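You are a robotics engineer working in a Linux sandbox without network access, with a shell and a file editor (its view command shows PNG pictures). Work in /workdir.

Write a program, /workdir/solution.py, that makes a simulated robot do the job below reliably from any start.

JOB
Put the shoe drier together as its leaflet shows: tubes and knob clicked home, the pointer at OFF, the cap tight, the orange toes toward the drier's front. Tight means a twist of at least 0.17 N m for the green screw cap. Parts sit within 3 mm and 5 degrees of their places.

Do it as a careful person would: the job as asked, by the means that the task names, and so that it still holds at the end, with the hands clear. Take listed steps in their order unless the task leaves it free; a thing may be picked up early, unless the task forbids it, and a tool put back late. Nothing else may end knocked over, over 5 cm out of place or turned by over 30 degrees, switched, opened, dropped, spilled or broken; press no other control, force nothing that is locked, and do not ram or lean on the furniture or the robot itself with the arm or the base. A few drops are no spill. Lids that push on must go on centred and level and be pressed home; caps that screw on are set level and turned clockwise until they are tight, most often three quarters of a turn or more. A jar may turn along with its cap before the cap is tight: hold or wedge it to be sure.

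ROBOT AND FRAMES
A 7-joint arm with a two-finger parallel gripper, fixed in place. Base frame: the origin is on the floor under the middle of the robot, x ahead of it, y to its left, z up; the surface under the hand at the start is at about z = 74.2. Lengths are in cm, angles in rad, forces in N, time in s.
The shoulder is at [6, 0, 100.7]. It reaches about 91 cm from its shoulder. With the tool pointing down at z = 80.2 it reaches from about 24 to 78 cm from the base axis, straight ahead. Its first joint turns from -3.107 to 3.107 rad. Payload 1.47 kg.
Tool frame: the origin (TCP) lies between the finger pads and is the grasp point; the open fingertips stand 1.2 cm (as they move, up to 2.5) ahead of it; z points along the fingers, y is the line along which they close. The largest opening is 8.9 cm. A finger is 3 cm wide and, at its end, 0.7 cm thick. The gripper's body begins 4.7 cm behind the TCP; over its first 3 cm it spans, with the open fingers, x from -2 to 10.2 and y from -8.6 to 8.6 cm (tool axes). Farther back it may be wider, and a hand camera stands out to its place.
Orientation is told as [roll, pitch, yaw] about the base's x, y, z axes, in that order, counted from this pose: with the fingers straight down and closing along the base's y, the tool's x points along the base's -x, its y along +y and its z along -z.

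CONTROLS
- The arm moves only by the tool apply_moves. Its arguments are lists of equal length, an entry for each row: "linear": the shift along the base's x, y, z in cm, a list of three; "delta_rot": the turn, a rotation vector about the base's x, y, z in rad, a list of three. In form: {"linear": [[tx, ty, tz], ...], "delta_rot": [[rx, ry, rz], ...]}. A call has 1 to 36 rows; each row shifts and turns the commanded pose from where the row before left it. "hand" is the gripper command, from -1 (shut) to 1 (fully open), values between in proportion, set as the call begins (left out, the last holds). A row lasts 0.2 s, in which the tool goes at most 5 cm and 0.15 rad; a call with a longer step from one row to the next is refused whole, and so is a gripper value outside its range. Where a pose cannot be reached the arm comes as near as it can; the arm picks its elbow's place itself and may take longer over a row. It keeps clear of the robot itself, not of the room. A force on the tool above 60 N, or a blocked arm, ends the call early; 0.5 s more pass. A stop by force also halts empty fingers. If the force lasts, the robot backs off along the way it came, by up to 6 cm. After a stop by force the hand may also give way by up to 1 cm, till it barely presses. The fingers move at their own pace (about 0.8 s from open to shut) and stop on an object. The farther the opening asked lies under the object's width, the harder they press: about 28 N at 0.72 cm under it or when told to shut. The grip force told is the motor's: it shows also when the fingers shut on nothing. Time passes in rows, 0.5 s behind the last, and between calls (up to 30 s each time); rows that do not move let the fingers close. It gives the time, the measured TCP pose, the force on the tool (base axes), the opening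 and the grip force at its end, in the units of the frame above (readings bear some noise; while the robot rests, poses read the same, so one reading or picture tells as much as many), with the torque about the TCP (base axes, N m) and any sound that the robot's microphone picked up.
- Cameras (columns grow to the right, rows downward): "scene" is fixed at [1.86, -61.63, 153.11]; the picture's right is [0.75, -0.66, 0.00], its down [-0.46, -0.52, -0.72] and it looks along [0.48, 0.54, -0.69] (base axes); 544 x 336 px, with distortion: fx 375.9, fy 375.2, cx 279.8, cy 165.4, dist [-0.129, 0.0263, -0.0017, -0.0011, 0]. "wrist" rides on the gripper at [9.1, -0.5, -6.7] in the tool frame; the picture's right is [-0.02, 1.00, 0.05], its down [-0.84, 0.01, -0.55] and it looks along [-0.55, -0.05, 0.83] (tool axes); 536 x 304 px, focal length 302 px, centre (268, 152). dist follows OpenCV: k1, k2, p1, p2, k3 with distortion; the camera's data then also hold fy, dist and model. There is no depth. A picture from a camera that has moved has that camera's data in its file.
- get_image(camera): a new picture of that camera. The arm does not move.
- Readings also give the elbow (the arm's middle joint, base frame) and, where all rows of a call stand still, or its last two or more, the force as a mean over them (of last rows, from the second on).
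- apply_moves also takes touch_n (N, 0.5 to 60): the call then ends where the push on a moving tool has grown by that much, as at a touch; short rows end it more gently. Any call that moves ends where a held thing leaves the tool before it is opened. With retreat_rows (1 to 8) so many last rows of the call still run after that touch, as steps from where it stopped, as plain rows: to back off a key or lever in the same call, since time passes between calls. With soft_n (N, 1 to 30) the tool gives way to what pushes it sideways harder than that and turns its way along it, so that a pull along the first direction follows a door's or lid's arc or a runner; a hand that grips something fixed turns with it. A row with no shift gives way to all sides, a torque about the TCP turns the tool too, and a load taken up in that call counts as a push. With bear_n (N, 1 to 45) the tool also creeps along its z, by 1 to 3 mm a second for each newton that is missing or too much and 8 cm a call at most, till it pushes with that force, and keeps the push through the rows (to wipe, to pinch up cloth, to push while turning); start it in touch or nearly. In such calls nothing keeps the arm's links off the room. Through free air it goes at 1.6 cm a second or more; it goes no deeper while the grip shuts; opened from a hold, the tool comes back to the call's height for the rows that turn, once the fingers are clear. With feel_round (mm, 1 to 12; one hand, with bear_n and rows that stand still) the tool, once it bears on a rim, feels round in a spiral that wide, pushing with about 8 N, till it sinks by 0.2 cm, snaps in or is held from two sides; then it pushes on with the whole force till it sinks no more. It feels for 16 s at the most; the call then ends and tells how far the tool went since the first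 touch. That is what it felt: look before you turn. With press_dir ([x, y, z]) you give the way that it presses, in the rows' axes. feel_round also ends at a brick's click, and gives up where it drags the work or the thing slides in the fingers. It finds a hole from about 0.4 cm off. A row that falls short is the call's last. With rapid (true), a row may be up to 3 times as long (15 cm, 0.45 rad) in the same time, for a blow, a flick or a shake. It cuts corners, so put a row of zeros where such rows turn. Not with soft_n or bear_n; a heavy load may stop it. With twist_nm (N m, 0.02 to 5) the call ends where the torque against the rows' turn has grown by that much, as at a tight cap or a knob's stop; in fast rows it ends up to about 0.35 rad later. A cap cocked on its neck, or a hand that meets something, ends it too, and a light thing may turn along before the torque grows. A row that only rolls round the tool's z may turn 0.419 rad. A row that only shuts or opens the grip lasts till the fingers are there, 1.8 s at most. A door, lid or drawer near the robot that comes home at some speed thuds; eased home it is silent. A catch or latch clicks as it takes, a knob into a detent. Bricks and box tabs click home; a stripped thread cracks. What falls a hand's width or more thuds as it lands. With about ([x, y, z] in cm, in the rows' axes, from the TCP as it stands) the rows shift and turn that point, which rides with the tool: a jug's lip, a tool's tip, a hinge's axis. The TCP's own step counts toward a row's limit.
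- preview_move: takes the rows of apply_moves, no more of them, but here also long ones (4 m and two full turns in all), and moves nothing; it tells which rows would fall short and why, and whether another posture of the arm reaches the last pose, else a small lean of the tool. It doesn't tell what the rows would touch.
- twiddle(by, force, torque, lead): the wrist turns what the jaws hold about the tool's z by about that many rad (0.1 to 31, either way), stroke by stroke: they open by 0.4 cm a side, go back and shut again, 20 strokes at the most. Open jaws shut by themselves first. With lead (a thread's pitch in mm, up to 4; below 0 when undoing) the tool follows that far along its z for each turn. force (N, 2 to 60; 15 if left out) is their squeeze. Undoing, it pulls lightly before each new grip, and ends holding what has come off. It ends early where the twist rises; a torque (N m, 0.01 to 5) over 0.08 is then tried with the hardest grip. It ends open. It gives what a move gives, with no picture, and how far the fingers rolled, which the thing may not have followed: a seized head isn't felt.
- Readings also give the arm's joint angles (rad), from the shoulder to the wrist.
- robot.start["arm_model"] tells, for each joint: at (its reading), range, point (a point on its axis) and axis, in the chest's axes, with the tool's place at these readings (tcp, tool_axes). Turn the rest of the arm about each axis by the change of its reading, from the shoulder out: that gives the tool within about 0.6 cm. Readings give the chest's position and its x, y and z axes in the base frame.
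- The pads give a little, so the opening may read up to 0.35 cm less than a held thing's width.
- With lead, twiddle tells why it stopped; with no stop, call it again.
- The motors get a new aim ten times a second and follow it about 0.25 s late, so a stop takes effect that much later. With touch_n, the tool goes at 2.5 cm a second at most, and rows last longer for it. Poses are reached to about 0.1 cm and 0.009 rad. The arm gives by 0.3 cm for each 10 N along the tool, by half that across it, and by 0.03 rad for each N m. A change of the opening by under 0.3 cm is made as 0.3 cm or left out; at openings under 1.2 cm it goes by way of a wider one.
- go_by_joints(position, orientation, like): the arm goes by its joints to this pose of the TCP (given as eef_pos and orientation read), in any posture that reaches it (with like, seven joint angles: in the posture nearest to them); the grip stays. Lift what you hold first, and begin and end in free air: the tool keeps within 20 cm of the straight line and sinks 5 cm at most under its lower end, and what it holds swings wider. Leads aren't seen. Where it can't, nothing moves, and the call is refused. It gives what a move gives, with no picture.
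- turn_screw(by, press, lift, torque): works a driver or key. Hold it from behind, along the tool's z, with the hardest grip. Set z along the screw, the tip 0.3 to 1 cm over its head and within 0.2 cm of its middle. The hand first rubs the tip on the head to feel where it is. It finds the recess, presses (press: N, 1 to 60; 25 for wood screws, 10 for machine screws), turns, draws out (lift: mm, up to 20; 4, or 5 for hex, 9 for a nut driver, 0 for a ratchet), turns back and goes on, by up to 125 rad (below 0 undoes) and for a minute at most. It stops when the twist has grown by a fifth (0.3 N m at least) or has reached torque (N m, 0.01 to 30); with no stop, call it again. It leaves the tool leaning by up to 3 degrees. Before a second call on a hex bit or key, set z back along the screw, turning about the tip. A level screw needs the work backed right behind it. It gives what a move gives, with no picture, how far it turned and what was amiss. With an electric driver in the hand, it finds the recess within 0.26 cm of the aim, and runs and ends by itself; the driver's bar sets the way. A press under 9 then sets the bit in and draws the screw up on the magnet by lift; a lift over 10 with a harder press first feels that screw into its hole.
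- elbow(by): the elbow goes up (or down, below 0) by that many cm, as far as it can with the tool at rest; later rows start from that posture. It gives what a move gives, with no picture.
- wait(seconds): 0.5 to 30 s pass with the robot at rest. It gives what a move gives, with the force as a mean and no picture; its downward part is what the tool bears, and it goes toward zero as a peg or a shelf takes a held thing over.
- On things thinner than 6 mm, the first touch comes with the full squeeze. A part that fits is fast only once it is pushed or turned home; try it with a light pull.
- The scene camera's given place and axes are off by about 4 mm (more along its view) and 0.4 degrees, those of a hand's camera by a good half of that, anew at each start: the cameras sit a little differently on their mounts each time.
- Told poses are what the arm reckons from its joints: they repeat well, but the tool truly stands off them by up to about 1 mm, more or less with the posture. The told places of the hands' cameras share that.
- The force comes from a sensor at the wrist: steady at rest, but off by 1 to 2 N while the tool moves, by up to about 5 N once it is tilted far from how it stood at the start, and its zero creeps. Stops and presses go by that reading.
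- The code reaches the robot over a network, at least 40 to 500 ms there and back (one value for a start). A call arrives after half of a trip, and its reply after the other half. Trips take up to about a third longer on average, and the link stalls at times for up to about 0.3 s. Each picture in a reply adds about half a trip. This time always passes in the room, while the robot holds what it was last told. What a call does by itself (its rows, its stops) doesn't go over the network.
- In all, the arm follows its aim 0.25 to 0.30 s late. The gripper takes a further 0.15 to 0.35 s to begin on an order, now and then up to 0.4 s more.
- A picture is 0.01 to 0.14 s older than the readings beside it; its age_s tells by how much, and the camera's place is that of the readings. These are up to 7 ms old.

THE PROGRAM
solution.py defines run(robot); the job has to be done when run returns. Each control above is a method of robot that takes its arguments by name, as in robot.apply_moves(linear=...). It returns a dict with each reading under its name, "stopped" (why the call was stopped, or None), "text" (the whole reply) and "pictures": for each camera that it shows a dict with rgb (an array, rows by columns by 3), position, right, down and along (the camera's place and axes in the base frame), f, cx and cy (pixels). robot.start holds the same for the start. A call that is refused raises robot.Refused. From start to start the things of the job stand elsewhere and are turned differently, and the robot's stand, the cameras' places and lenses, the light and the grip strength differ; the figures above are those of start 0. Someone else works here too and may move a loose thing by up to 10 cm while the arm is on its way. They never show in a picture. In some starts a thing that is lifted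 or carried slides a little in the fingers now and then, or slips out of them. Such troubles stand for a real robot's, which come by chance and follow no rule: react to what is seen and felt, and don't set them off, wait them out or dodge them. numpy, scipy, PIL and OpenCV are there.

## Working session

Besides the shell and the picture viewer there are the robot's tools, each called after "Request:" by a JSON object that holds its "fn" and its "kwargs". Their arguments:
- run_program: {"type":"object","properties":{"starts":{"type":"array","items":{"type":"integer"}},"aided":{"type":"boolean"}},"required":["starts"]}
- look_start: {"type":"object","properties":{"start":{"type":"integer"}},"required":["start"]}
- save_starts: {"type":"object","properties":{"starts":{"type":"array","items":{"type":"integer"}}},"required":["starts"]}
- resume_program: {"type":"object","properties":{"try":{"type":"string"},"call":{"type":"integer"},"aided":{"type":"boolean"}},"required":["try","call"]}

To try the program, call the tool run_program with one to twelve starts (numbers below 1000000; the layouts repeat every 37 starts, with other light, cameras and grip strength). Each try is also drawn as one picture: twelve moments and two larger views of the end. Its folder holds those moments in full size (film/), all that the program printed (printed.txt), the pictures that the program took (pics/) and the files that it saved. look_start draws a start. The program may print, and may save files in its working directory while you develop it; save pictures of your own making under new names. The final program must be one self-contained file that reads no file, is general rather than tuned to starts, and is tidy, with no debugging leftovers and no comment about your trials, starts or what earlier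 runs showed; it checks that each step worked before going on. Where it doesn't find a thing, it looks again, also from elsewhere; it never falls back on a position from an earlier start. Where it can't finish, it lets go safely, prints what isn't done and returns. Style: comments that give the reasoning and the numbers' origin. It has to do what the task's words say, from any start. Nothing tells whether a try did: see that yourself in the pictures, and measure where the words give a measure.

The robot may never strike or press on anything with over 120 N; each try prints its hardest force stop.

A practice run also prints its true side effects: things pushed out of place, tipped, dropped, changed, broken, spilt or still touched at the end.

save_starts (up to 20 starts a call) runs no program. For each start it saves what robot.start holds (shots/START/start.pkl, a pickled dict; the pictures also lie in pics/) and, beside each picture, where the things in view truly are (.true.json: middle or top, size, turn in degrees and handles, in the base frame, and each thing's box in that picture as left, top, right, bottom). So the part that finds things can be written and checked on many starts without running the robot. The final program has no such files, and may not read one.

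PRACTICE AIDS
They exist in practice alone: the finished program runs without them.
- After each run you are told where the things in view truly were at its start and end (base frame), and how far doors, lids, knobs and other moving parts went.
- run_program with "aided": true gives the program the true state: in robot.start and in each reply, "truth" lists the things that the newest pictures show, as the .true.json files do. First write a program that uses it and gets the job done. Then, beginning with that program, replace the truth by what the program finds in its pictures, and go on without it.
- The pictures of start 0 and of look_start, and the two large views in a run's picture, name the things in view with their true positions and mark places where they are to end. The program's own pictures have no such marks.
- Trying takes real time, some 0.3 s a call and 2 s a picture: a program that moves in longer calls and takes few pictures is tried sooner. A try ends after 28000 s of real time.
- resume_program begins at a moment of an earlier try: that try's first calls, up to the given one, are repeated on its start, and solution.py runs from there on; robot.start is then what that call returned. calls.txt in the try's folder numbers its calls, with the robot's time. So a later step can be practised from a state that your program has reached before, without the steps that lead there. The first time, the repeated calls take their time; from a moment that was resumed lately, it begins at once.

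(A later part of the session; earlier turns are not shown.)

Request:
{"fn": "run_program", "kwargs": {"starts": [214,217,218,219,220,221,222,223,224,225,226,227]}}

```text
start 214: the program ran to its end; ended at 908 s after 496 calls; force stops 0; side effects: none; picture: runs/048_start214/film.png
truly, at the start (base frame, cm): shoe drier base middle [37.0, 44.5, 78.0], turned 176.0 degrees; orange shoe nozzle middle [5.9, 58.1, 79.6], turned -34.0 degrees; blue glove nozzle middle [26.2, 31.6, 78.5], turned -101.0 degrees; orange shoe nozzle middle [36.9, 9.0, 78.7], turned 178.0 degrees; blue glove nozzle middle [30.7, 27.2, 78.5], turned 23.0 degrees; air filter middle [41.4, 20.7, 78.3], turned 124.0 degrees; cedar scent block middle [7.3, 77.6, 76.2], turned -50.0 degrees; long air tube middle [62.3, 22.3, 82.4], turned -56.0 degrees; short air tube middle [20.2, 60.9, 79.8], turned 146.0 degrees; long air tube middle [56.5, 30.9, 82.4], turned 126.0 degrees; short air tube middle [11.6, 66.6, 79.8], turned -34.0 degrees; green screw cap middle [10.7, 43.5, 77.9], turned 55.0 degrees; black timer knob middle [46.1, 11.5, 77.3], turned 168.0 degrees; packing insert middle [51.5, 21.3, 75.4], turned -56.0 degrees; shoe drier leaflet middle [58.5, 63.6, 87.6], turned -32.0 degrees
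truly, at the end (base frame, cm): shoe drier base middle [37.0, 44.5, 78.0], turned 176.0 degrees; orange shoe nozzle middle [31.1, 42.0, 95.2], turned 176.0 degrees; blue glove nozzle middle [46.6, 47.0, 89.8], turned -4.0 degrees; orange shoe nozzle middle [42.6, 41.3, 95.2], turned 176.0 degrees; blue glove nozzle middle [27.8, 48.2, 89.8], turned 176.0 degrees; air filter middle [36.7, 40.4, 79.5], turned 176.0 degrees; long air tube middle [42.5, 40.0, 85.3], turned -4.0 degrees; short air tube middle [27.8, 48.2, 82.7], turned 176.0 degrees; long air tube middle [31.0, 40.8, 85.3], turned 176.0 degrees; short air tube middle [46.6, 47.0, 82.7], turned 176.0 degrees; green screw cap middle [40.2, 47.6, 82.0], turned 150.0 degrees; black timer knob middle [34.2, 48.0, 81.5], turned 176.0 degrees
truly, parts that move: card box left lid wing turns from 90 (shut) to 0 (open) degrees: 0 at the start, 0 to 0 on the way, 0 at the end; card box lid flap turns from 90 (shut) to 0 (open) degrees: 0 at the start, 0 to 0 on the way, 0 at the end; card box lid turns from 90 (shut) to 0 (open) degrees: 0 at the start, 0 to 0 on the way, 0 at the end
The shoe drier is put together.

start 217: the program ran to its end; ended at 811 s after 466 calls; force stops 0; side effects: none; picture: runs/048_start217/film.png
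truly, at the start (base frame, cm): shoe drier base middle [47.5, 41.3, 77.7], turned -43.0 degrees; orange shoe nozzle middle [30.8, 30.3, 78.4], turned -16.0 degrees; blue glove nozzle middle [39.1, 22.4, 78.1], turned -31.0 degrees; orange shoe nozzle middle [57.2, 21.6, 79.2], turned -47.0 degrees; blue glove nozzle middle [69.7, 5.2, 78.1], turned -111.0 degrees; air filter middle [51.2, 16.0, 78.0], turned 133.0 degrees; cedar scent block middle [23.0, 35.3, 75.8], turned 165.0 degrees; long air tube middle [31.5, 65.0, 82.1], turned 132.0 degrees; short air tube middle [24.4, 72.9, 79.5], turned 130.0 degrees; long air tube middle [64.8, 28.9, 82.1], turned 133.0 degrees; short air tube middle [72.1, 21.2, 79.5], turned 133.0 degrees; green screw cap middle [19.8, 51.0, 77.5], turned 3.0 degrees; black timer knob middle [59.4, 10.1, 77.0], turned -28.0 degrees; packing insert middle [61.4, 18.3, 74.9], turned -47.0 degrees
truly, at the end (base frame, cm): shoe drier base middle [47.4, 41.2, 77.7], turned -43.0 degrees; orange shoe nozzle middle [53.7, 39.4, 95.3], turned -42.0 degrees; blue glove nozzle middle [38.1, 45.5, 89.8], turned -43.0 degrees; orange shoe nozzle middle [45.1, 47.4, 95.3], turned -43.0 degrees; blue glove nozzle middle [52.4, 32.3, 89.8], turned 137.0 degrees; air filter middle [50.3, 44.3, 79.2], turned 137.0 degrees; long air tube middle [54.6, 40.3, 85.1], turned 138.0 degrees; short air tube middle [52.4, 32.3, 82.5], turned 137.0 degrees; long air tube middle [46.0, 48.3, 85.1], turned 137.0 degrees; short air tube middle [38.1, 45.5, 82.5], turned -43.0 degrees; green screw cap middle [42.9, 40.8, 81.7], turned 133.0 degrees; black timer knob middle [47.4, 36.6, 81.2], turned -43.0 degrees
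truly, parts that move: card box left lid wing turns from 90 (shut) to 0 (open) degrees: 0 at the start, 0 to 0 on the way, 0 at the end; card box left back ear turns from 90 (shut) to 0 (open) degrees: 0 at the start, 0 to 0 on the way, 0 at the end; card box lid flap turns from 90 (shut) to 0 (open) degrees: 0 at the start, 0 to 0 on the way, 0 at the end
The shoe drier is put together.

start 218: the program ran to its end; ended at 792 s after 481 calls; force stops 0; side effects: none; picture: runs/048_start218/film.png
truly, at the start (base frame, cm): shoe drier base middle [52.4, -10.4, 76.4], turned -43.0 degrees; orange shoe nozzle middle [73.2, 22.4, 77.1], turned -175.0 degrees; blue glove nozzle middle [32.3, -2.3, 76.8], turned -114.0 degrees; orange shoe nozzle middle [60.4, -28.0, 77.1], turned -117.0 degrees; blue glove nozzle middle [67.0, -39.2, 76.8], turned -16.0 degrees; air filter middle [32.5, -31.4, 76.7], turned 95.0 degrees; cedar scent block middle [67.3, 21.5, 74.8], turned -19.0 degrees; long air tube middle [49.7, -39.3, 80.4], turned 95.0 degrees; short air tube middle [48.9, -30.0, 78.0], turned -85.0 degrees; long air tube middle [57.9, 18.1, 80.4], turned -82.0 degrees; short air tube middle [56.4, 27.3, 78.0], turned 98.0 degrees; green screw cap middle [41.6, 16.7, 76.3], turned -62.0 degrees; black timer knob middle [35.7, -40.0, 75.8], turned 117.0 degrees; shoe drier leaflet middle [78.0, -9.3, 86.4], turned -99.0 degrees; packing insert middle [48.7, 21.4, 74.1], turned -81.0 degrees; packing insert middle [40.8, -35.4, 74.1], turned -85.0 degrees
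truly, at the end (base frame, cm): shoe drier base middle [52.4, -10.3, 76.4], turned -44.0 degrees; orange shoe nozzle middle [57.9, -12.1, 91.9], turned -44.0 degrees; blue glove nozzle middle [44.4, -6.4, 87.1], turned -45.0 degrees; orange shoe nozzle middle [50.5, -4.9, 91.9], turned -44.0 degrees; blue glove nozzle middle [56.7, -18.3, 87.1], turned -44.0 degrees; air filter middle [55.0, -7.7, 77.8], turned 136.0 degrees; long air tube middle [51.3, -4.1, 83.0], turned 136.0 degrees; short air tube middle [56.7, -18.3, 80.7], turned 136.0 degrees; long air tube middle [58.8, -11.3, 83.0], turned -44.0 degrees; short air tube middle [44.4, -6.4, 80.7], turned 136.0 degrees; green screw cap middle [48.4, -10.6, 80.0], turned 151.0 degrees; black timer knob middle [52.3, -14.4, 79.6], turned -44.0 degrees; shoe drier leaflet middle [78.0, -9.3, 86.4], turned -99.0 degrees
truly, parts that move: card box lid flap turns from 90 (shut) to 0 (open) degrees: 0 at the start, 0 to 0 on the way, 0 at the end; card box left lid wing turns from 90 (shut) to 0 (open) degrees: 0 at the start, 0 to 0 on the way, 0 at the end; card box left back ear turns from 90 (shut) to 0 (open) degrees: 0 at the start, 0 to 0 on the way, 0 at the end; card box lid turns from 90 (shut) to 0 (open) degrees: 0 at the start, 0 to 0 on the way, 0 at the end
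knob: it is no longer where it was seen
The shoe drier is put together.

start 219: the program ran to its end; ended at 1020 s after 585 calls; force stops 0; side effects: none; picture: runs/048_start219/film.png
truly, at the start (base frame, cm): shoe drier base middle [42.1, 43.6, 76.8], turned -59.0 degrees; orange shoe nozzle middle [29.3, 36.0, 77.4], turned -105.0 degrees; blue glove nozzle middle [58.2, 45.7, 77.2], turned -148.0 degrees; orange shoe nozzle middle [36.6, 30.8, 77.4], turned 120.0 degrees; blue glove nozzle middle [69.1, 15.3, 77.2], turned -78.0 degrees; air filter middle [47.1, 22.0, 77.1], turned 132.0 degrees; cedar scent block middle [9.8, 40.8, 75.1], turned 176.0 degrees; long air tube middle [66.3, 26.2, 80.9], turned 131.0 degrees; short air tube middle [27.6, 63.1, 78.5], turned 138.0 degrees; long air tube middle [59.9, 33.5, 80.9], turned 132.0 degrees; short air tube middle [20.4, 69.6, 78.5], turned 139.0 degrees; green screw cap middle [18.3, 50.6, 76.6], turned -138.0 degrees; black timer knob middle [52.1, 15.6, 76.1], turned 89.0 degrees; packing insert middle [18.1, 59.7, 74.3], turned -42.0 degrees
truly, at the end (base frame, cm): shoe drier base middle [42.1, 43.5, 76.8], turned -59.0 degrees; orange shoe nozzle middle [41.5, 49.5, 93.0], turned -58.0 degrees; blue glove nozzle middle [44.3, 34.4, 87.9], turned 121.0 degrees; orange shoe nozzle middle [47.2, 40.3, 93.0], turned -58.0 degrees; blue glove nozzle middle [34.9, 49.6, 87.9], turned -59.0 degrees; air filter middle [45.4, 45.6, 78.2], turned 121.0 degrees; long air tube middle [48.2, 40.9, 83.6], turned 121.0 degrees; short air tube middle [35.0, 49.6, 81.2], turned 121.0 degrees; long air tube middle [42.6, 50.2, 83.6], turned 122.0 degrees; short air tube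 middle [44.3, 34.4, 81.2], turned -59.0 degrees; green screw cap middle [38.0, 44.3, 80.5], turned -28.0 degrees; black timer knob middle [40.9, 39.5, 80.0], turned -58.0 degrees
truly, parts that move: card box lid flap turns from 90 (shut) to 0 (open) degrees: 0 at the start, 0 to 0 on the way, 0 at the end; card box left lid wing turns from 90 (shut) to 0 (open) degrees: 0 at the start, 0 to 0 on the way, 0 at the end; card box left back ear turns from 90 (shut) to 0 (open) degrees: 0 at the start, 0 to 0 on the way, 0 at the end
orange nozzle: it does not go into its seat
The shoe drier is put together.

start 220: the program ran to its end; ended at 766 s after 439 calls; force stops 0; side effects: none; picture: runs/048_start220/film.png
truly, at the start (base frame, cm): shoe drier base middle [56.4, 4.3, 77.4], turned 51.0 degrees; orange shoe nozzle middle [45.8, 50.1, 78.0], turned -42.0 degrees; blue glove nozzle middle [64.7, 29.5, 77.8], turned 103.0 degrees; orange shoe nozzle middle [76.3, -22.1, 78.0], turned -153.0 degrees; blue glove nozzle middle [31.9, -4.4, 77.8], turned 58.0 degrees; air filter middle [43.5, -18.9, 77.6], turned 95.0 degrees; cedar scent block middle [61.4, 44.5, 75.5], turned 130.0 degrees; long air tube middle [55.0, 26.3, 81.7], turned -74.0 degrees; short air tube middle [52.2, 36.3, 79.1], turned -74.0 degrees; long air tube middle [61.7, -17.3, 81.7], turned 95.0 degrees; short air tube middle [62.6, -27.6, 79.1], turned 95.0 degrees; green screw cap middle [39.0, 20.9, 77.2], turned 148.0 degrees; black timer knob middle [45.2, -31.0, 76.7], turned 43.0 degrees; packing insert middle [52.7, -23.3, 74.7], turned -85.0 degrees
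truly, at the end (base frame, cm): shoe drier base middle [56.4, 4.2, 77.4], turned 51.0 degrees; orange shoe nozzle middle [50.5, 1.5, 94.6], turned 51.0 degrees; blue glove nozzle middle [52.9, -5.1, 89.2], turned 51.0 degrees; orange shoe nozzle middle [57.7, 10.5, 94.6], turned 52.0 degrees; blue glove nozzle middle [64.7, 9.7, 89.2], turned -128.0 degrees; air filter middle [53.1, 6.8, 78.9], turned -129.0 degrees; long air tube middle [56.8, 11.3, 84.6], turned 51.0 degrees; short air tube middle [64.7, 9.7, 82.0], turned -129.0 degrees; long air tube middle [49.5, 2.3, 84.6], turned 51.0 degrees; short air tube middle [52.9, -5.1, 82.0], turned 51.0 degrees; green screw cap middle [57.1, -0.2, 81.3], turned -136.0 degrees; black timer knob middle [60.8, 4.5, 80.8], turned 52.0 degrees
truly, parts that move: card box left lid wing turns from 90 (shut) to 0 (open) degrees: 0 at the start, 0 to 0 on the way, 0 at the end; card box left back ear turns from 90 (shut) to 0 (open) degrees: 0 at the start, 0 to 0 on the way, 0 at the end; card box lid flap turns from 90 (shut) to 0 (open) degrees: 0 at the start, 0 to 0 on the way, 0 at the end; card box lid turns from 90 (shut) to 0 (open) degrees: 0 at the start, 0 to 0 on the way, 0 at the end
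The shoe drier is put together.

start 221: the program ran to its end; ended at 869 s after 449 calls; force stops 0; side effects: none; picture: runs/048_start221/film.png
truly, at the start (base frame, cm): shoe drier base middle [47.5, 3.0, 77.4], turned 38.0 degrees; orange shoe nozzle middle [43.1, 36.4, 79.0], turned -98.0 degrees; blue glove nozzle middle [45.1, 47.1, 77.8], turned -60.0 degrees; orange shoe nozzle middle [30.1, -36.5, 78.1], turned 24.0 degrees; blue glove nozzle middle [69.1, -24.7, 77.8], turned -34.0 degrees; air filter middle [41.7, -19.6, 77.7], turned 94.0 degrees; cedar scent block middle [66.0, 29.2, 75.5], turned 161.0 degrees; long air tube middle [53.6, 34.9, 81.9], turned 82.0 degrees; short air tube middle [60.6, -18.2, 79.2], turned -85.0 degrees; long air tube middle [52.1, 24.2, 81.9], turned -99.0 degrees; short air tube middle [61.4, -28.9, 79.2], turned 94.0 degrees; green screw cap middle [33.4, 24.7, 77.2], turned 30.0 degrees; black timer knob middle [41.0, -31.0, 76.7], turned -26.0 degrees; packing insert middle [51.2, -24.3, 74.6], turned -86.0 degrees; shoe drier leaflet middle [81.5, 5.4, 86.8], turned -88.0 degrees; packing insert middle [43.1, 31.0, 74.6], turned -98.0 degrees
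truly, at the end (base frame, cm): shoe drier base middle [47.4, 3.0, 77.4], turned 38.0 degrees; orange shoe nozzle middle [50.5, 9.0, 95.3], turned 38.0 degrees; blue glove nozzle middle [57.2, 6.4, 89.7], turned 38.0 degrees; orange shoe nozzle middle [40.9, 1.7, 95.3], turned 38.0 degrees; blue glove nozzle middle [41.6, -5.6, 89.7], turned -143.0 degrees; air filter middle [44.8, 6.4, 79.0], turned -143.0 degrees; long air tube middle [40.1, 2.7, 85.0], turned 38.0 degrees; short air tube middle [57.2, 6.4, 82.3], turned 37.0 degrees; long air tube middle [49.6, 10.1, 85.0], turned -143.0 degrees; short air tube middle [41.6, -5.6, 82.3], turned 37.0 degrees; green screw cap middle [47.1, -1.6, 81.5], turned 141.0 degrees; black timer knob middle [52.0, 2.2, 81.0], turned 37.0 degrees
truly, parts that move: card box left lid wing turns from 90 (shut) to 0 (open) degrees: 0 at the start, 0 to 0 on the way, 0 at the end; card box lid flap turns from 90 (shut) to 0 (open) degrees: 0 at the start, 0 to 0 on the way, 0 at the end; card box lid turns from 90 (shut) to 0 (open) degrees: 0 at the start, 0 to 0 on the way, 0 at the end; card box left back ear turns from 90 (shut) to 0 (open) degrees: 0 at the start, 0 to 0 on the way, 0 at the end
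The shoe drier is put together.

start 222: the program ran to its end; ended at 727 s after 444 calls; force stops 0; side effects: none; picture: runs/048_start222/film.png
truly, at the start (base frame, cm): shoe drier base middle [54.1, -11.5, 77.6], turned -120.0 degrees; orange shoe nozzle middle [67.6, 23.7, 78.2], turned -74.0 degrees; blue glove nozzle middle [36.2, -1.4, 78.0], turned 69.0 degrees; orange shoe nozzle middle [34.7, -8.2, 78.2], turned 165.0 degrees; blue glove nozzle middle [40.7, -38.6, 78.7], turned 68.0 degrees; air filter middle [36.3, -26.8, 77.8], turned 67.0 degrees; cedar scent block middle [46.5, 38.2, 75.9], turned -47.0 degrees; long air tube middle [55.5, 24.6, 81.5], turned 103.0 degrees; short air tube middle [51.7, -32.9, 79.2], turned 70.0 degrees; long air tube middle [57.7, 15.5, 81.5], turned 101.0 degrees; short air tube middle [48.2, -41.6, 79.2], turned 68.0 degrees; green screw cap middle [40.4, 13.7, 77.4], turned 37.0 degrees; black timer knob middle [32.5, -33.0, 76.9], turned -30.0 degrees; packing insert middle [42.0, -34.1, 75.2], turned -112.0 degrees; oven cleaner can middle [28.0, -58.6, 85.0], turned -89.0 degrees; shoe drier leaflet middle [83.3, -12.5, 87.5], turned -111.0 degrees
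truly, at the end (base frame, cm): shoe drier base middle [54.1, -11.5, 77.6], turned -120.0 degrees; orange shoe nozzle middle [53.7, -17.3, 93.1], turned -121.0 degrees; blue glove nozzle middle [47.4, -17.5, 88.2], turned -120.0 degrees; orange shoe nozzle middle [58.9, -8.2, 93.1], turned -121.0 degrees; blue glove nozzle middle [55.9, -2.6, 88.2], turned -120.0 degrees; air filter middle [57.3, -13.3, 78.9], turned 60.0 degrees; long air tube middle [59.9, -8.8, 84.1], turned 60.0 degrees; short air tube middle [47.4, -17.5, 81.8], turned 60.0 degrees; long air tube middle [54.7, -17.8, 84.1], turned 60.0 degrees; short air tube middle [55.9, -2.6, 81.8], turned -120.0 degrees; green screw cap middle [52.8, -7.6, 81.2], turned -93.0 degrees; black timer knob middle [50.1, -12.3, 80.7], turned -121.0 degrees
truly, parts that move: card box left lid wing turns from 90 (shut) to 0 (open) degrees: 0 at the start, 0 to 0 on the way, 0 at the end; card box left back ear turns from 90 (shut) to 0 (open) degrees: 0 at the start, 0 to 0 on the way, 0 at the end; card box lid flap turns from 90 (shut) to 0 (open) degrees: 0 at the start, 0 to 0 on the way, 0 at the end
The shoe drier is put together.

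start 223: the program ran to its end; ended at 747 s after 472 calls; force stops 0; side effects: none; picture: runs/048_start223/film.png
truly, at the start (base frame, cm): shoe drier base middle [60.6, 12.7, 77.1], turned -95.0 degrees; orange shoe nozzle middle [49.1, 47.8, 78.7], turned -81.0 degrees; blue glove nozzle middle [46.2, 10.2, 77.5], turned 118.0 degrees; orange shoe nozzle middle [55.8, -7.9, 78.7], turned -95.0 degrees; blue glove nozzle middle [38.6, 7.1, 77.5], turned 69.0 degrees; air filter middle [47.6, -7.3, 77.4], turned 85.0 degrees; cedar scent block middle [49.6, 57.4, 75.2], turned 156.0 degrees; long air tube middle [61.3, 39.1, 81.6], turned 99.0 degrees; short air tube middle [66.3, -8.8, 78.9], turned -96.0 degrees; long air tube middle [65.5, -19.4, 81.6], turned 85.0 degrees; short air tube middle [59.6, 49.5, 78.9], turned -80.0 degrees; green screw cap middle [43.7, 37.2, 76.9], turned -1.0 degrees; black timer knob middle [48.1, -15.6, 76.4], turned -96.0 degrees; packing insert middle [50.8, 42.7, 74.4], turned -81.0 degrees
truly, at the end (base frame, cm): shoe drier base middle [60.5, 12.7, 77.1], turned -95.0 degrees; orange shoe nozzle middle [64.0, 18.4, 94.8], turned -95.0 degrees; blue glove nozzle middle [58.3, 22.7, 89.3], turned -95.0 degrees; orange shoe nozzle middle [63.0, 6.5, 94.8], turned -95.0 degrees; blue glove nozzle middle [56.5, 3.3, 89.3], turned -95.0 degrees; air filter middle [64.8, 12.3, 78.7], turned 85.0 degrees; long air tube middle [64.2, 6.4, 84.6], turned -95.0 degrees; short air tube middle [58.3, 22.7, 81.9], turned -95.0 degrees; long air tube middle [65.3, 18.2, 84.6], turned -95.0 degrees; short air tube middle [56.5, 3.3, 81.9], turned 85.0 degrees; green screw cap middle [57.4, 16.1,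 81.2], turned 179.0 degrees; black timer knob middle [56.9, 9.9, 80.7], turned -95.0 degrees
truly, parts that move: card box lid flap turns from 90 (shut) to 0 (open) degrees: 0 at the start, 0 to 0 on the way, 0 at the end; card box left lid wing turns from 90 (shut) to 0 (open) degrees: 0 at the start, 0 to 0 on the way, 0 at the end; card box left back ear turns from 90 (shut) to 0 (open) degrees: 0 at the start, 0 to 0 on the way, 0 at the end; card box lid turns from 90 (shut) to 0 (open) degrees: 0 at the start, 0 to 0 on the way, 0 at the end
The shoe drier is put together.

start 224: the program ran to its end; ended at 752 s after 458 calls; force stops 0; side effects: none; picture: runs/048_start224/film.png
truly, at the start (base frame, cm): shoe drier base middle [43.3, 39.4, 78.3], turned -82.0 degrees; orange shoe nozzle middle [13.5, 68.2, 79.0], turned 39.0 degrees; blue glove nozzle middle [32.7, 26.1, 78.7], turned 104.0 degrees; orange shoe nozzle middle [23.6, 31.7, 79.0], turned -26.0 degrees; blue glove nozzle middle [39.6, 0.3, 78.7], turned -70.0 degrees; air filter middle [48.0, 11.8, 78.6], turned 142.0 degrees; cedar scent block middle [7.7, 44.2, 76.7], turned 57.0 degrees; long air tube middle [30.9, 56.2, 82.4], turned -56.0 degrees; short air tube middle [25.6, 64.1, 80.0], turned -56.0 degrees; long air tube middle [65.8, 19.4, 82.4], turned -35.0 degrees; short air tube middle [58.2, 25.2, 80.0], turned -38.0 degrees; green screw cap middle [14.9, 45.2, 78.2], turned 6.0 degrees; black timer knob middle [54.6, 7.2, 77.7], turned -58.0 degrees; packing insert middle [56.7, 15.3, 75.9], turned -38.0 degrees; air freshener can middle [72.9, -5.0, 85.7], turned 156.0 degrees
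truly, at the end (base frame, cm): shoe drier base middle [43.2, 39.4, 78.3], turned -82.0 degrees; orange shoe nozzle middle [46.6, 34.5, 94.2], turned -82.0 degrees; blue glove nozzle middle [41.7, 30.4, 89.2], turned 98.0 degrees; orange shoe nozzle middle [45.1, 45.1, 94.2], turned -82.0 degrees; blue glove nozzle middle [39.2, 47.7, 89.2], turned 98.0 degrees; air filter middle [47.0, 39.9, 79.7], turned 98.0 degrees; long air tube middle [46.3, 45.2, 85.0], turned -82.0 degrees; short air tube middle [39.2, 47.7, 82.7], turned -82.0 degrees; long air tube middle [47.7, 34.7, 85.0], turned -82.0 degrees; short air tube middle [41.6, 30.3, 82.7], turned 98.0 degrees; green screw cap middle [39.8, 41.7, 82.0], turned -175.0 degrees; black timer knob middle [40.6, 36.2, 81.5], turned -82.0 degrees; packing insert middle [21.0, 55.2, 75.9], turned -56.0 degrees
truly, parts that move: card box left lid wing turns from 90 (shut) to 0 (open) degrees: 0 at the start, 0 to 0 on the way, 0 at the end; card box left back ear turns from 90 (shut) to 0 (open) degrees: 0 at the start, 0 to 0 on the way, 0 at the end; card box lid flap turns from 90 (shut) to 0 (open) degrees: 0 at the start, 0 to 0 on the way, 0 at the end
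The shoe drier is put together.

start 225: the program ran to its end; ended at 891 s after 438 calls; force stops 0; side effects: none; picture: runs/048_start225/film.png
truly, at the start (base frame, cm): shoe drier base middle [48.7, -0.8, 76.9], turned -104.0 degrees; orange shoe nozzle middle [50.6, 47.4, 77.6], turned -146.0 degrees; blue glove nozzle middle [49.8, 22.7, 78.2], turned 90.0 degrees; orange shoe nozzle middle [33.6, -1.1, 77.6], turned 162.0 degrees; blue glove nozzle middle [42.3, -34.5, 78.2], turned 67.0 degrees; air filter middle [37.6, -20.9, 77.2], turned 67.0 degrees; cedar scent block middle [30.4, 25.7, 75.0], turned 91.0 degrees; long air tube middle [59.2, 33.3, 81.4], turned 90.0 degrees; short air tube middle [50.8, -38.1, 78.7], turned -113.0 degrees; long air tube middle [59.1, 22.7, 81.4], turned -91.0 degrees; short air tube middle [55.0, -28.3, 78.7], turned 67.0 degrees; green screw cap middle [37.8, 21.8, 76.7], turned -105.0 degrees; black timer knob middle [34.3, -29.6, 76.2], turned -161.0 degrees; packing insert middle [49.3, 28.1, 74.1], turned -90.0 degrees; shoe drier leaflet middle [80.4, 2.6, 86.3], turned -87.0 degrees; packing insert middle [43.9, -29.4, 74.1], turned -113.0 degrees
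truly, at the end (base frame, cm): shoe drier base middle [48.5, -0.7, 76.9], turned -103.0 degrees; orange shoe nozzle middle [52.7, 4.4, 94.7], turned -104.0 degrees; blue glove nozzle middle [47.6, 9.6, 89.1], turned 77.0 degrees; orange shoe nozzle middle [50.0, -7.2, 94.7], turned -103.0 degrees; blue glove nozzle middle [43.1, -9.6, 89.1], turned 77.0 degrees; air filter middle [52.6, -1.7, 78.5], turned 77.0 degrees; long air tube middle [51.2, -7.6, 84.4], turned 77.0 degrees; short air tube middle [47.7, 9.6, 81.7], turned 77.0 degrees; long air tube middle [54.0, 4.1, 84.4], turned -104.0 degrees; short air tube middle [43.1, -9.6, 81.7], turned 77.0 degrees; green screw cap middle [45.9, 3.1, 81.0], turned -45.0 degrees; black timer knob middle [44.4, -3.0, 80.5], turned -104.0 degrees
truly, parts that move: card box lid flap turns from 90 (shut) to 0 (open) degrees: 0 at the start, 0 to 0 on the way, 0 at the end; card box lid turns from 90 (shut) to 0 (open) degrees: 0 at the start, 0 to 0 on the way, 0 at the end; card box left lid wing turns from 90 (shut) to 0 (open) degrees: 0 at the start, 0 to 0 on the way, 0 at the end; card box left back ear turns from 90 (shut) to 0 (open) degrees: 0 at the start, 0 to 0 on the way, 0 at the end
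The shoe drier is put together.

start 226: the program ran to its end; ended at 784 s after 497 calls; force stops 0; side effects: none; picture: runs/048_start226/film.png
truly, at the start (base frame, cm): shoe drier base middle [58.3, 0.2, 76.9], turned 83.0 degrees; orange shoe nozzle middle [53.9, 44.6, 77.6], turned -83.0 degrees; blue glove nozzle middle [36.3, 5.1, 77.3], turned -140.0 degrees; orange shoe nozzle middle [74.2, -27.9, 77.6], turned 94.0 degrees; blue glove nozzle middle [32.0, -26.5, 77.3], turned -103.0 degrees; air filter middle [42.3, -21.7, 77.2], turned 82.0 degrees; cedar scent block middle [30.2, 7.8, 75.0], turned -178.0 degrees; long air tube middle [56.4, 34.4, 81.4], turned 101.0 degrees; short air tube middle [58.5, 23.8, 78.7], turned 101.0 degrees; long air tube middle [59.7, -35.0, 81.4], turned 82.0 degrees; short air tube middle [61.2, -24.3, 78.7], turned 82.0 degrees; green screw cap middle [38.9, 21.2, 76.7], turned -138.0 degrees; black timer knob middle [39.8, -31.4, 76.2], turned 170.0 degrees; packing insert middle [47.8, 27.2, 74.1], turned -79.0 degrees
truly, at the end (base frame, cm): shoe drier base middle [58.3, 0.2, 76.9], turned 83.0 degrees; orange shoe nozzle middle [54.6, -5.4, 94.9], turned 82.0 degrees; blue glove nozzle middle [60.3, -10.1, 89.2], turned 83.0 degrees; orange shoe nozzle middle [56.2, 6.6, 94.9], turned 83.0 degrees; blue glove nozzle middle [62.8, 9.6, 89.2], turned 82.0 degrees; air filter middle [54.0, 0.8, 78.5], turned 82.0 degrees; long air tube middle [53.3, -5.2, 84.5], turned -97.0 degrees; short air tube middle [60.3, -10.0, 81.8], turned 83.0 degrees; long air tube middle [54.8, 6.7, 84.5], turned -97.0 degrees; short air tube middle [62.8, 9.6, 81.8], turned 82.0 degrees; green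 screw cap middle [61.3, -3.3, 81.0], turned 103.0 degrees; black timer knob middle [62.1, 2.9, 80.5], turned 84.0 degrees; shoe drier leaflet middle [82.8, -0.6, 86.3], turned -92.0 degrees
truly, parts that move: card box lid flap turns from 90 (shut) to 0 (open) degrees: 0 at the start, 0 to 0 on the way, 0 at the end; card box left lid wing turns from 90 (shut) to 0 (open) degrees: 0 at the start, 0 to 0 on the way, 0 at the end; card box left back ear turns from 90 (shut) to 0 (open) degrees: 0 at the start, 0 to 0 on the way, 0 at the end; card box right lid wing turns from 90 (shut) to 0 (open) degrees: 0 at the start, 0 to 0 on the way, 0 at the end; card box lid turns from 90 (shut) to 0 (open) degrees: 0 at the start, 0 to 0 on the way, 0 at the end
orange nozzle: it is no longer where it was seen
The shoe drier is put together.

start 227: the program ran to its end; ended at 833 s after 475 calls; force stops 0; side effects: none; picture: runs/048_start227/film.png
truly, at the start (base frame, cm): shoe drier base middle [41.4, 45.3, 77.1], turned -36.0 degrees; orange shoe nozzle middle [5.8, 68.7, 77.7], turned 33.0 degrees; blue glove nozzle middle [34.0, 70.2, 77.5], turned -47.0 degrees; orange shoe nozzle middle [31.9, 35.1, 77.7], turned 117.0 degrees; blue glove nozzle middle [60.5, 40.8, 77.5], turned 154.0 degrees; air filter middle [43.1, 20.3, 77.3], turned 129.0 degrees; cedar scent block middle [22.4, 37.3, 75.4], turned 119.0 degrees; long air tube middle [62.1, 23.5, 81.1], turned 129.0 degrees; short air tube middle [23.4, 67.3, 78.7], turned -39.0 degrees; long air tube middle [56.1, 30.9, 81.1], turned 129.0 degrees; short air tube middle [30.7, 61.3, 78.7], turned -39.0 degrees; green screw cap middle [18.7, 48.3, 76.9], turned 0.0 degrees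; black timer knob middle [48.3, 15.3, 76.4], turned -146.0 degrees; packing insert middle [52.3, 21.7, 74.6], turned -51.0 degrees; packing insert middle [21.5, 57.6, 74.6], turned -39.0 degrees
truly, at the end (base frame, cm): shoe drier base middle [41.3, 45.3, 77.1], turned -36.0 degrees; orange shoe nozzle middle [38.5, 50.5, 92.9], turned -35.0 degrees; blue glove nozzle middle [46.7, 37.9, 87.9], turned -35.0 degrees; orange shoe nozzle middle [47.1, 44.3, 92.9], turned -37.0 degrees; blue glove nozzle middle [32.6, 48.0, 87.9], turned -36.0 degrees; air filter middle [43.5, 48.3, 78.5], turned 144.0 degrees; long air tube middle [47.8, 45.2, 83.7], turned 144.0 degrees; short air tube middle [32.6, 48.0, 81.4], turned -36.0 degrees; long air tube middle [39.2, 51.4, 83.7], turned 144.0 degrees; short air tube middle [46.7, 37.9, 81.4], turned 144.0 degrees; green screw cap middle [37.3, 44.4, 80.7], turned 167.0 degrees; black timer knob middle [41.8, 41.2, 80.2], turned -36.0 degrees; packing insert middle [21.5, 57.6, 74.6], turned -39.0 degrees
truly, parts that move: card box left lid wing turns from 90 (shut) to 0 (open) degrees: 0 at the start, 0 to 0 on the way, 0 at the end; card box left back ear turns from 90 (shut) to 0 (open) degrees: 0 at the start, 0 to 0 on the way, 0 at the end; card box lid flap turns from 90 (shut) to 0 (open) degrees: 0 at the start, 0 to 0 on the way, 0 at the end
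The shoe drier is put together.
```

```bash
cd /workdir && cp solution.py clean_048.py && cp -r src src_048 && wc -l v/t86.txt && grep -v "True $" v/t86.txt; ps aux | grep t86 | head -3; cat runs/048_start219/printed.txt; ls runs/048_start219 runs/048_start219/pics | head -30
```

```text
59 v/t86.txt
033_start182 area 1.04 cpu111 glare 175 leaflet True short tube 0.72
033_start185 area 1.05 cpu100 glare 175 leaflet True WIDER, long tube 0.70, MISS orange nozzle 47.8/0.94
033_start186 area 1.04 cpu224 glare 175 leaflet True WIDER, long tube 0.73, long tube 0.70, short tube 0.61, short tube 0.60, orange nozzle 0.67
033_start188 area 1.04 cpu37 glare 175 leaflet False 
033_start191 area 1.04 cpu165 glare 175 leaflet True long tube 0.67, long tube 0.70, short tube 0.69, short tube 0.68
033_start192 area 1.04 cpu196 glare 175 leaflet True long tube 0.69, long tube 0.73, blue nozzle 0.71, filter 0.71
018_start112 area 1.04 cpu154 glare 175 leaflet True long tube 0.73, short tube 0.70
019_start124 area 1.04 cpu126 glare 175 leaflet True short tube 0.71, short tube 0.68
agent    22027  0.0  0.0   7696   780 ?        S    10:52   0:00 timeout 9000 python3 t86.py 033 018 031 028 019 022 046 044 045 043 032
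orange nozzle: it does not go into its seat
The shoe drier is put together.
runs/048_start219:
calls.txt
film
film.png
pics
printed.txt
solution.py

runs/048_start219/pics:
000_scene.json
000_scene.png
000_wrist.json
000_wrist.png
001_wrist.json
001_wrist.png
002_scene.json
002_scene.png
006_wrist.json
006_wrist.png
008_wrist.json
008_wrist.png
010_wrist.json
010_wrist.png
013_wrist.json
013_wrist.png
015_wrist.json
015_wrist.png
017_wrist.json
017_wrist.png
020_wrist.json
```

View /workdir/runs/048_start219/film.png

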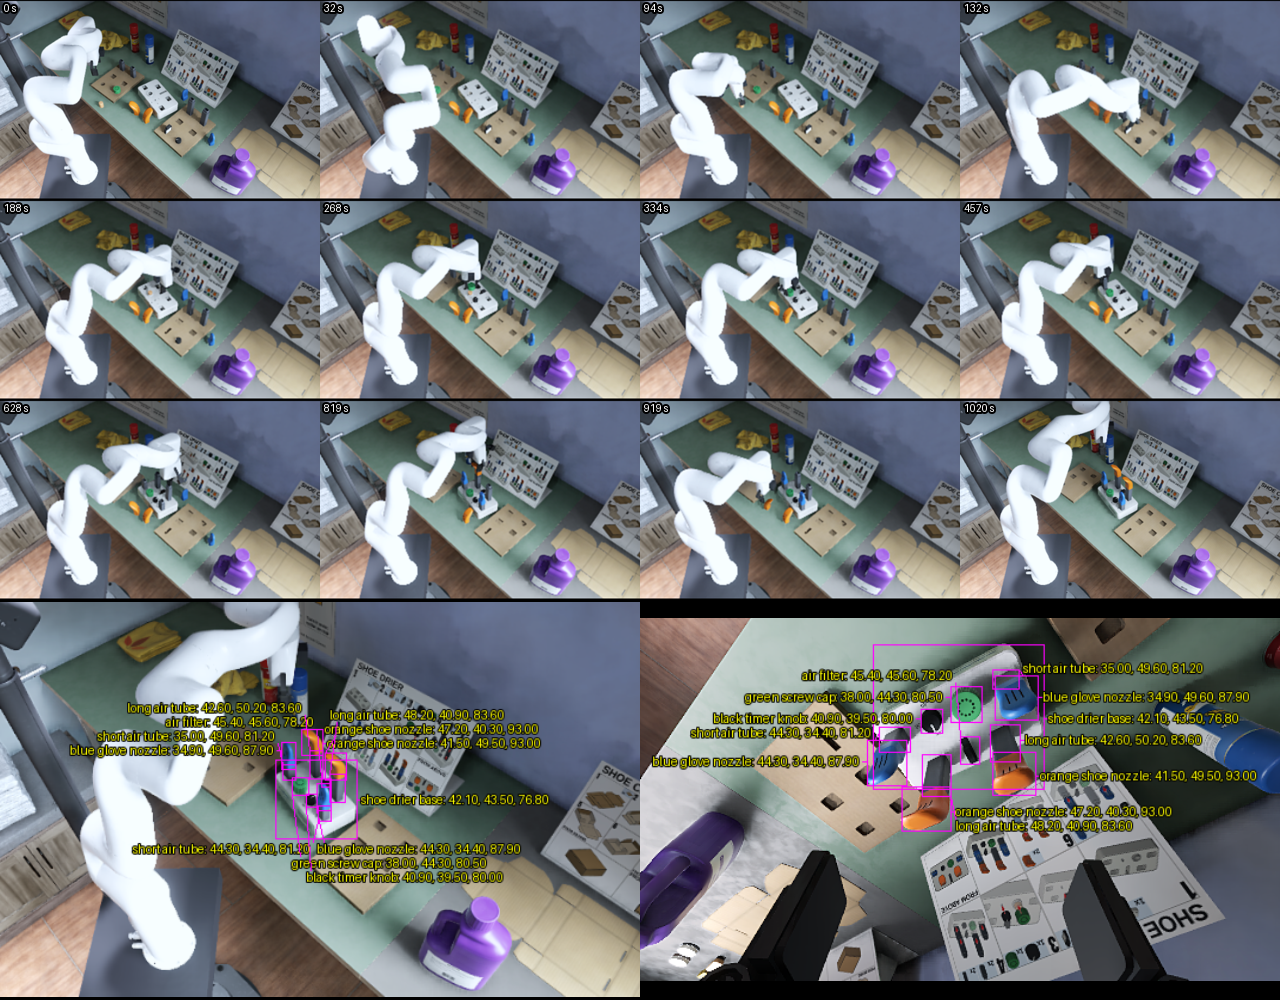

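```bash
cd /workdir && cat t86.py; cat cl.py; grep -v "True $" v/t86_a.txt; cat build.sh; cat runs/033_start18[568]/printed.txt; diff clean_046.py solution.py
```

```text
# finding regression on all surveys against the layouts
from t81 import *
import prog
def one(d):
    b,V=survey_of(d); N=[]; prog.note=lambda *w: N.append(w); t=time.process_time(); out=[]
    if not b.find_parts(V,STEPS,set()): out.append('WIDER')
    t=time.process_time()-t; sc=[w[1] for w in N if w[0]=='scores'][-1]
    for n,R,p in LAY[int(d.split('start')[1])%37]:
        e,s=min(((norm(q.t-p),s) for (k,q),s in zip(b.loose,sc) if k.name==n),default=(99,0))
        if e>.45: out.append('MISS %s %.1f/%.2f'%(n,e,s))
        elif s<SURE: out.append('%s %.2f'%(n,s))
    return d,'area %.2f'%(b.inserts.sum()*.25/(2*21*28*b.scale**2)),'cpu%d'%t,'glare',V[0].lens.glare,'leaflet',b.leaflet is not None,', '.join(out)
if __name__=='__main__':
    D=[d[5:] for p in sys.argv[1:] for d in sorted(glob.glob('runs/%s*'%p))]
    with Pool(2,maxtasksperchild=3) as p:
        for o in p.imap(one,D): print(*o,flush=True)
# loader for clean runs (pics + json); tool pose from a generic mount
from dv import *
import os
_s=pickle.load(open('shots/214/start.pkl','rb')); MOUNT=tool_pose(_s).inverse()@camera_pose(_s['pictures']['wrist'])
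def numbers(d): return sorted(int(os.path.basename(f).split('_')[0]) for f in glob.glob(f'runs/{d}/pics/*_wrist.png'))
def pic(d,n,cam='wrist'):
    f=f'runs/{d}/pics/{n:03d}_{cam}'; p=json.load(open(f+'.json')); p['rgb']=cv2.imread(f+'.png')[...,::-1].copy(); return p
def view(d,n,lens,opening=8.88):
    p=pic(d,n); v=View(p,lens,camera_pose(p)@MOUNT.inverse(),opening); v.n=n; return v
def start(d):
    lens=Lens(); N=[n for n in numbers(d) if n>1]; V=[]
    for n in N[:19]:
        v=view(d,n,lens)
        if v.camera.t[2]<110: break
        V.append(v)
    c=f'runs/{d}/cal2.pkl'
    if not os.path.exists(f'v/cal_{d}.pkl'):
        guess=np.mean([v.tool.t for v in V[-4:]],0)
        pose,scale,v=search_base(V,guess,BASE_TOP,(0.94,1.0,1.06)); freedom=(2,2,2,0,0,.1)
        fit=fit_pose(pose,[v],base_matcher(scale),(8,5,3),freedom)
        showing=[v for v in V if v.shows(v.project(fit.pose(BASE_RIMS[0]*scale))).mean()>0.6]
        for reaches in ((12,10,8,6,4,3),(6,4,3,2),(2,1.5,1.5)):
            fit=fit_pose(fit.pose,showing,base_matcher(scale),reaches,freedom,calibrate=True); scale*=fit.growth
        pickle.dump((lens.error,fit.pose.R,fit.pose.t,scale,fit.support),open(f'v/cal_{d}.pkl','wb'))
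    lens.error,R,t,scale,s=pickle.load(open(f'v/cal_{d}.pkl','rb'))
    for v in V: v.correct()
    balance(V,Pose(R,t),scale)
    return Bench(Pose(R,t),scale),V,lens,s
046_start208 area 1.04 cpu112 glare 175 leaflet True short tube 0.70
046_start214 area 1.04 cpu143 glare 175 leaflet True filter 0.64
044_start1008 area 1.04 cpu94 glare 175 leaflet True WIDER, MISS short tube 42.7/0.87
044_start1051 area 1.04 cpu137 glare 175 leaflet True blue nozzle 0.70, filter 0.71
044_start191 area 1.05 cpu167 glare 175 leaflet True long tube 0.66, long tube 0.70, short tube 0.68, short tube 0.68
044_start192 area 1.04 cpu240 glare 175 leaflet True long tube 0.71, short tube 0.71, blue nozzle 0.73, filter 0.71
043_start1051 area 1.05 cpu144 glare 175 leaflet True blue nozzle 0.67, filter 0.70
032_start173 area 1.04 cpu35 glare 175 leaflet True MISS cedar 0.5/0.93
032_start179 area 1.05 cpu137 glare 190 leaflet True orange nozzle 0.70
#!/bin/bash
# prog.py keeps the notes (offline tools, dev runs); the final solution.py has them stripped
cd /workdir; cat src/*.py > prog.py; printf '\n\ndef note(*words):\n    pass\n' >> prog.py
if [ "$1" = dev ]; then cat prog.py dev.py > solution.py; else cat src/*.py | grep -vE '^\s*note\(' > solution.py; fi
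The shoe drier is put together.
The shoe drier is put together.
short tube: it does not go into its seat
The shoe drier is put together.
462c462
<     """What is learnt about a camera at this start: the error of its told place, and its colour cast."""
---
>     """What is learnt about a camera at this start: the error of its told place, and how it shows colours."""
466a467
>         self.glare = 175  # the level from which colours wash out; higher in a camera that overexposes
482,483c483,484
< def colour_maps(rgb):
<     """How much (0 to 1) each pixel of a white-balanced picture looks like each material.
---
> def colour_maps(rgb, lens):
>     """How much (0 to 1) each pixel of a picture looks like each material.
489c490,491
<     soft = cv2.GaussianBlur(rgb, (0, 0), 0.7) + 8  # the offset calms the grain in black areas
---
>     ceiling = 255 * lens.gain.min()  # one for all channels, so that overexposed white stays white
>     soft = cv2.GaussianBlur(np.minimum(rgb * lens.gain, ceiling), (0, 0), 0.7) + 8  # the offset calms dark grain
494c496
<     glare = ramp(soft.max(2), 175, 240)  # near white, the camera washes colours out
---
>     glare = ramp(soft.max(2), lens.glare, lens.glare + 65)
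495a498,501
>     # Overexposed, orange turns yellow and blue turns cyan: the channel at the ceiling is guessed from the others,
>     # less as much as cardboard and the mat would give.
>     full_red = np.where(soft[..., 0] > ceiling + 2, np.maximum(red, -0.7 * blue - 0.1), red)
>     full_blue = np.where(soft[..., 2] > ceiling + 2, np.maximum(blue, -0.7 * red - 0.1), blue)
503c509
<         "blue": (ramp((0.6 * blue - 0.8 * red) / faded, 0.28, 0.48) * ramp(blue / faded, 0.1, 0.2)
---
>         "blue": (ramp((0.6 * full_blue - 0.8 * red) / faded, 0.28, 0.48) * ramp(full_blue / faded, 0.1, 0.2)
506c512,513
<         "orange": ramp(warm / faded, 0.38, 0.58) * ramp(red / faded, 0.18, 0.3) * ramp(blue / faded, -0.2, -0.3),
---
>         "orange": (ramp((0.6 * full_red - 0.8 * blue) / faded, 0.38, 0.58) * ramp(full_red / faded, 0.18, 0.3)
>                    * ramp(blue / faded, -0.2, -0.3)),
580,581c587
<             self.colours = {name: image.astype(np.float32)
<                             for name, image in colour_maps(self.rgb * self.lens.gain).items()}
---
>             self.colours = {name: image.astype(np.float32) for name, image in colour_maps(self.rgb, self.lens).items()}
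773,777c779,792
<     """Takes the blank strip along the middle of the base's top as white."""
<     strip = base(scale * np.array([(x, y, 0) for x in range(-10, 11) for y in (0.3, 1.2)]))
<     whites = [np.median(sample(view.rgb, view.project(strip)[None])[0], axis=0)
<               for view in views if view.shows(view.project(strip)).mean() > 0.8]
<     views[0].lens.gain = np.median([white.mean() / white for white in whites], axis=0).astype(np.float32)
---
>     """Takes the base as white: the blank strip along its top or, if that is overexposed, its sides."""
>     strip = np.array([(x, y, 0) for x in range(-10, 11) for y in (0.3, 1.2)])
>     belt, along = rim((0, 0), -2.0, BASE_HALF, BASE_CORNER, 1.0)
>     # The mat's reflection makes the sides a few percent greener than the top.
>     for points, normals, tint in ((strip, UP, 1.0), (belt, np.cross(along, UP), [0.97, 1.0, 0.96])):
>         seen = []
>         for view in views:
>             pixels = view.project(base(scale * points))
>             facing = (unit(base.local(view.camera.t) - scale * points) * normals).sum(1) > 0.25
>             seen += list(sample(view.rgb, pixels[None])[0, facing & view.shows(pixels)])
>         whites = [rgb / tint for rgb in seen if 20 < rgb.min() and rgb.max() < 248]
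>         if len(whites) > 0.3 * len(seen):
>             views[0].lens.gain = np.median([white.mean() / white for white in whites], axis=0).astype(np.float32)
>             break
781a797,806
> def adapt_glare(views, grid, inserts, z):
>     """Raises the lens's glare level until brightly lit cardboard no longer passes for washed-out orange.
>     Both nozzles together would cover some 5 % of the inserts."""
>     lens = views[0].lens
>     while lens.glare < 250 and (colour_plan(views, "orange", grid, z)[0] * inserts).sum() > 0.08 * inserts.sum():
>         lens.glare += 15
>         for view in views:
>             view.correct()
> 
> 
872c897,898
<         guesses += tries[:1] + [t for t in tries if norm(rot_vector(t[1].R @ tries[0][1].R.T)) > 1][:1]
---
>         alike = np.array([tries[0][1].R @ rot_z(twin) for twin in kind.twins])
>         guesses += tries[:1] + [t for t in tries if norm(rot_vector(alike @ t[1].R.T)).min() > 1][:1]
1317a1344
>         adapt_glare(views, FINE, self.inserts, self.insert_top)
```

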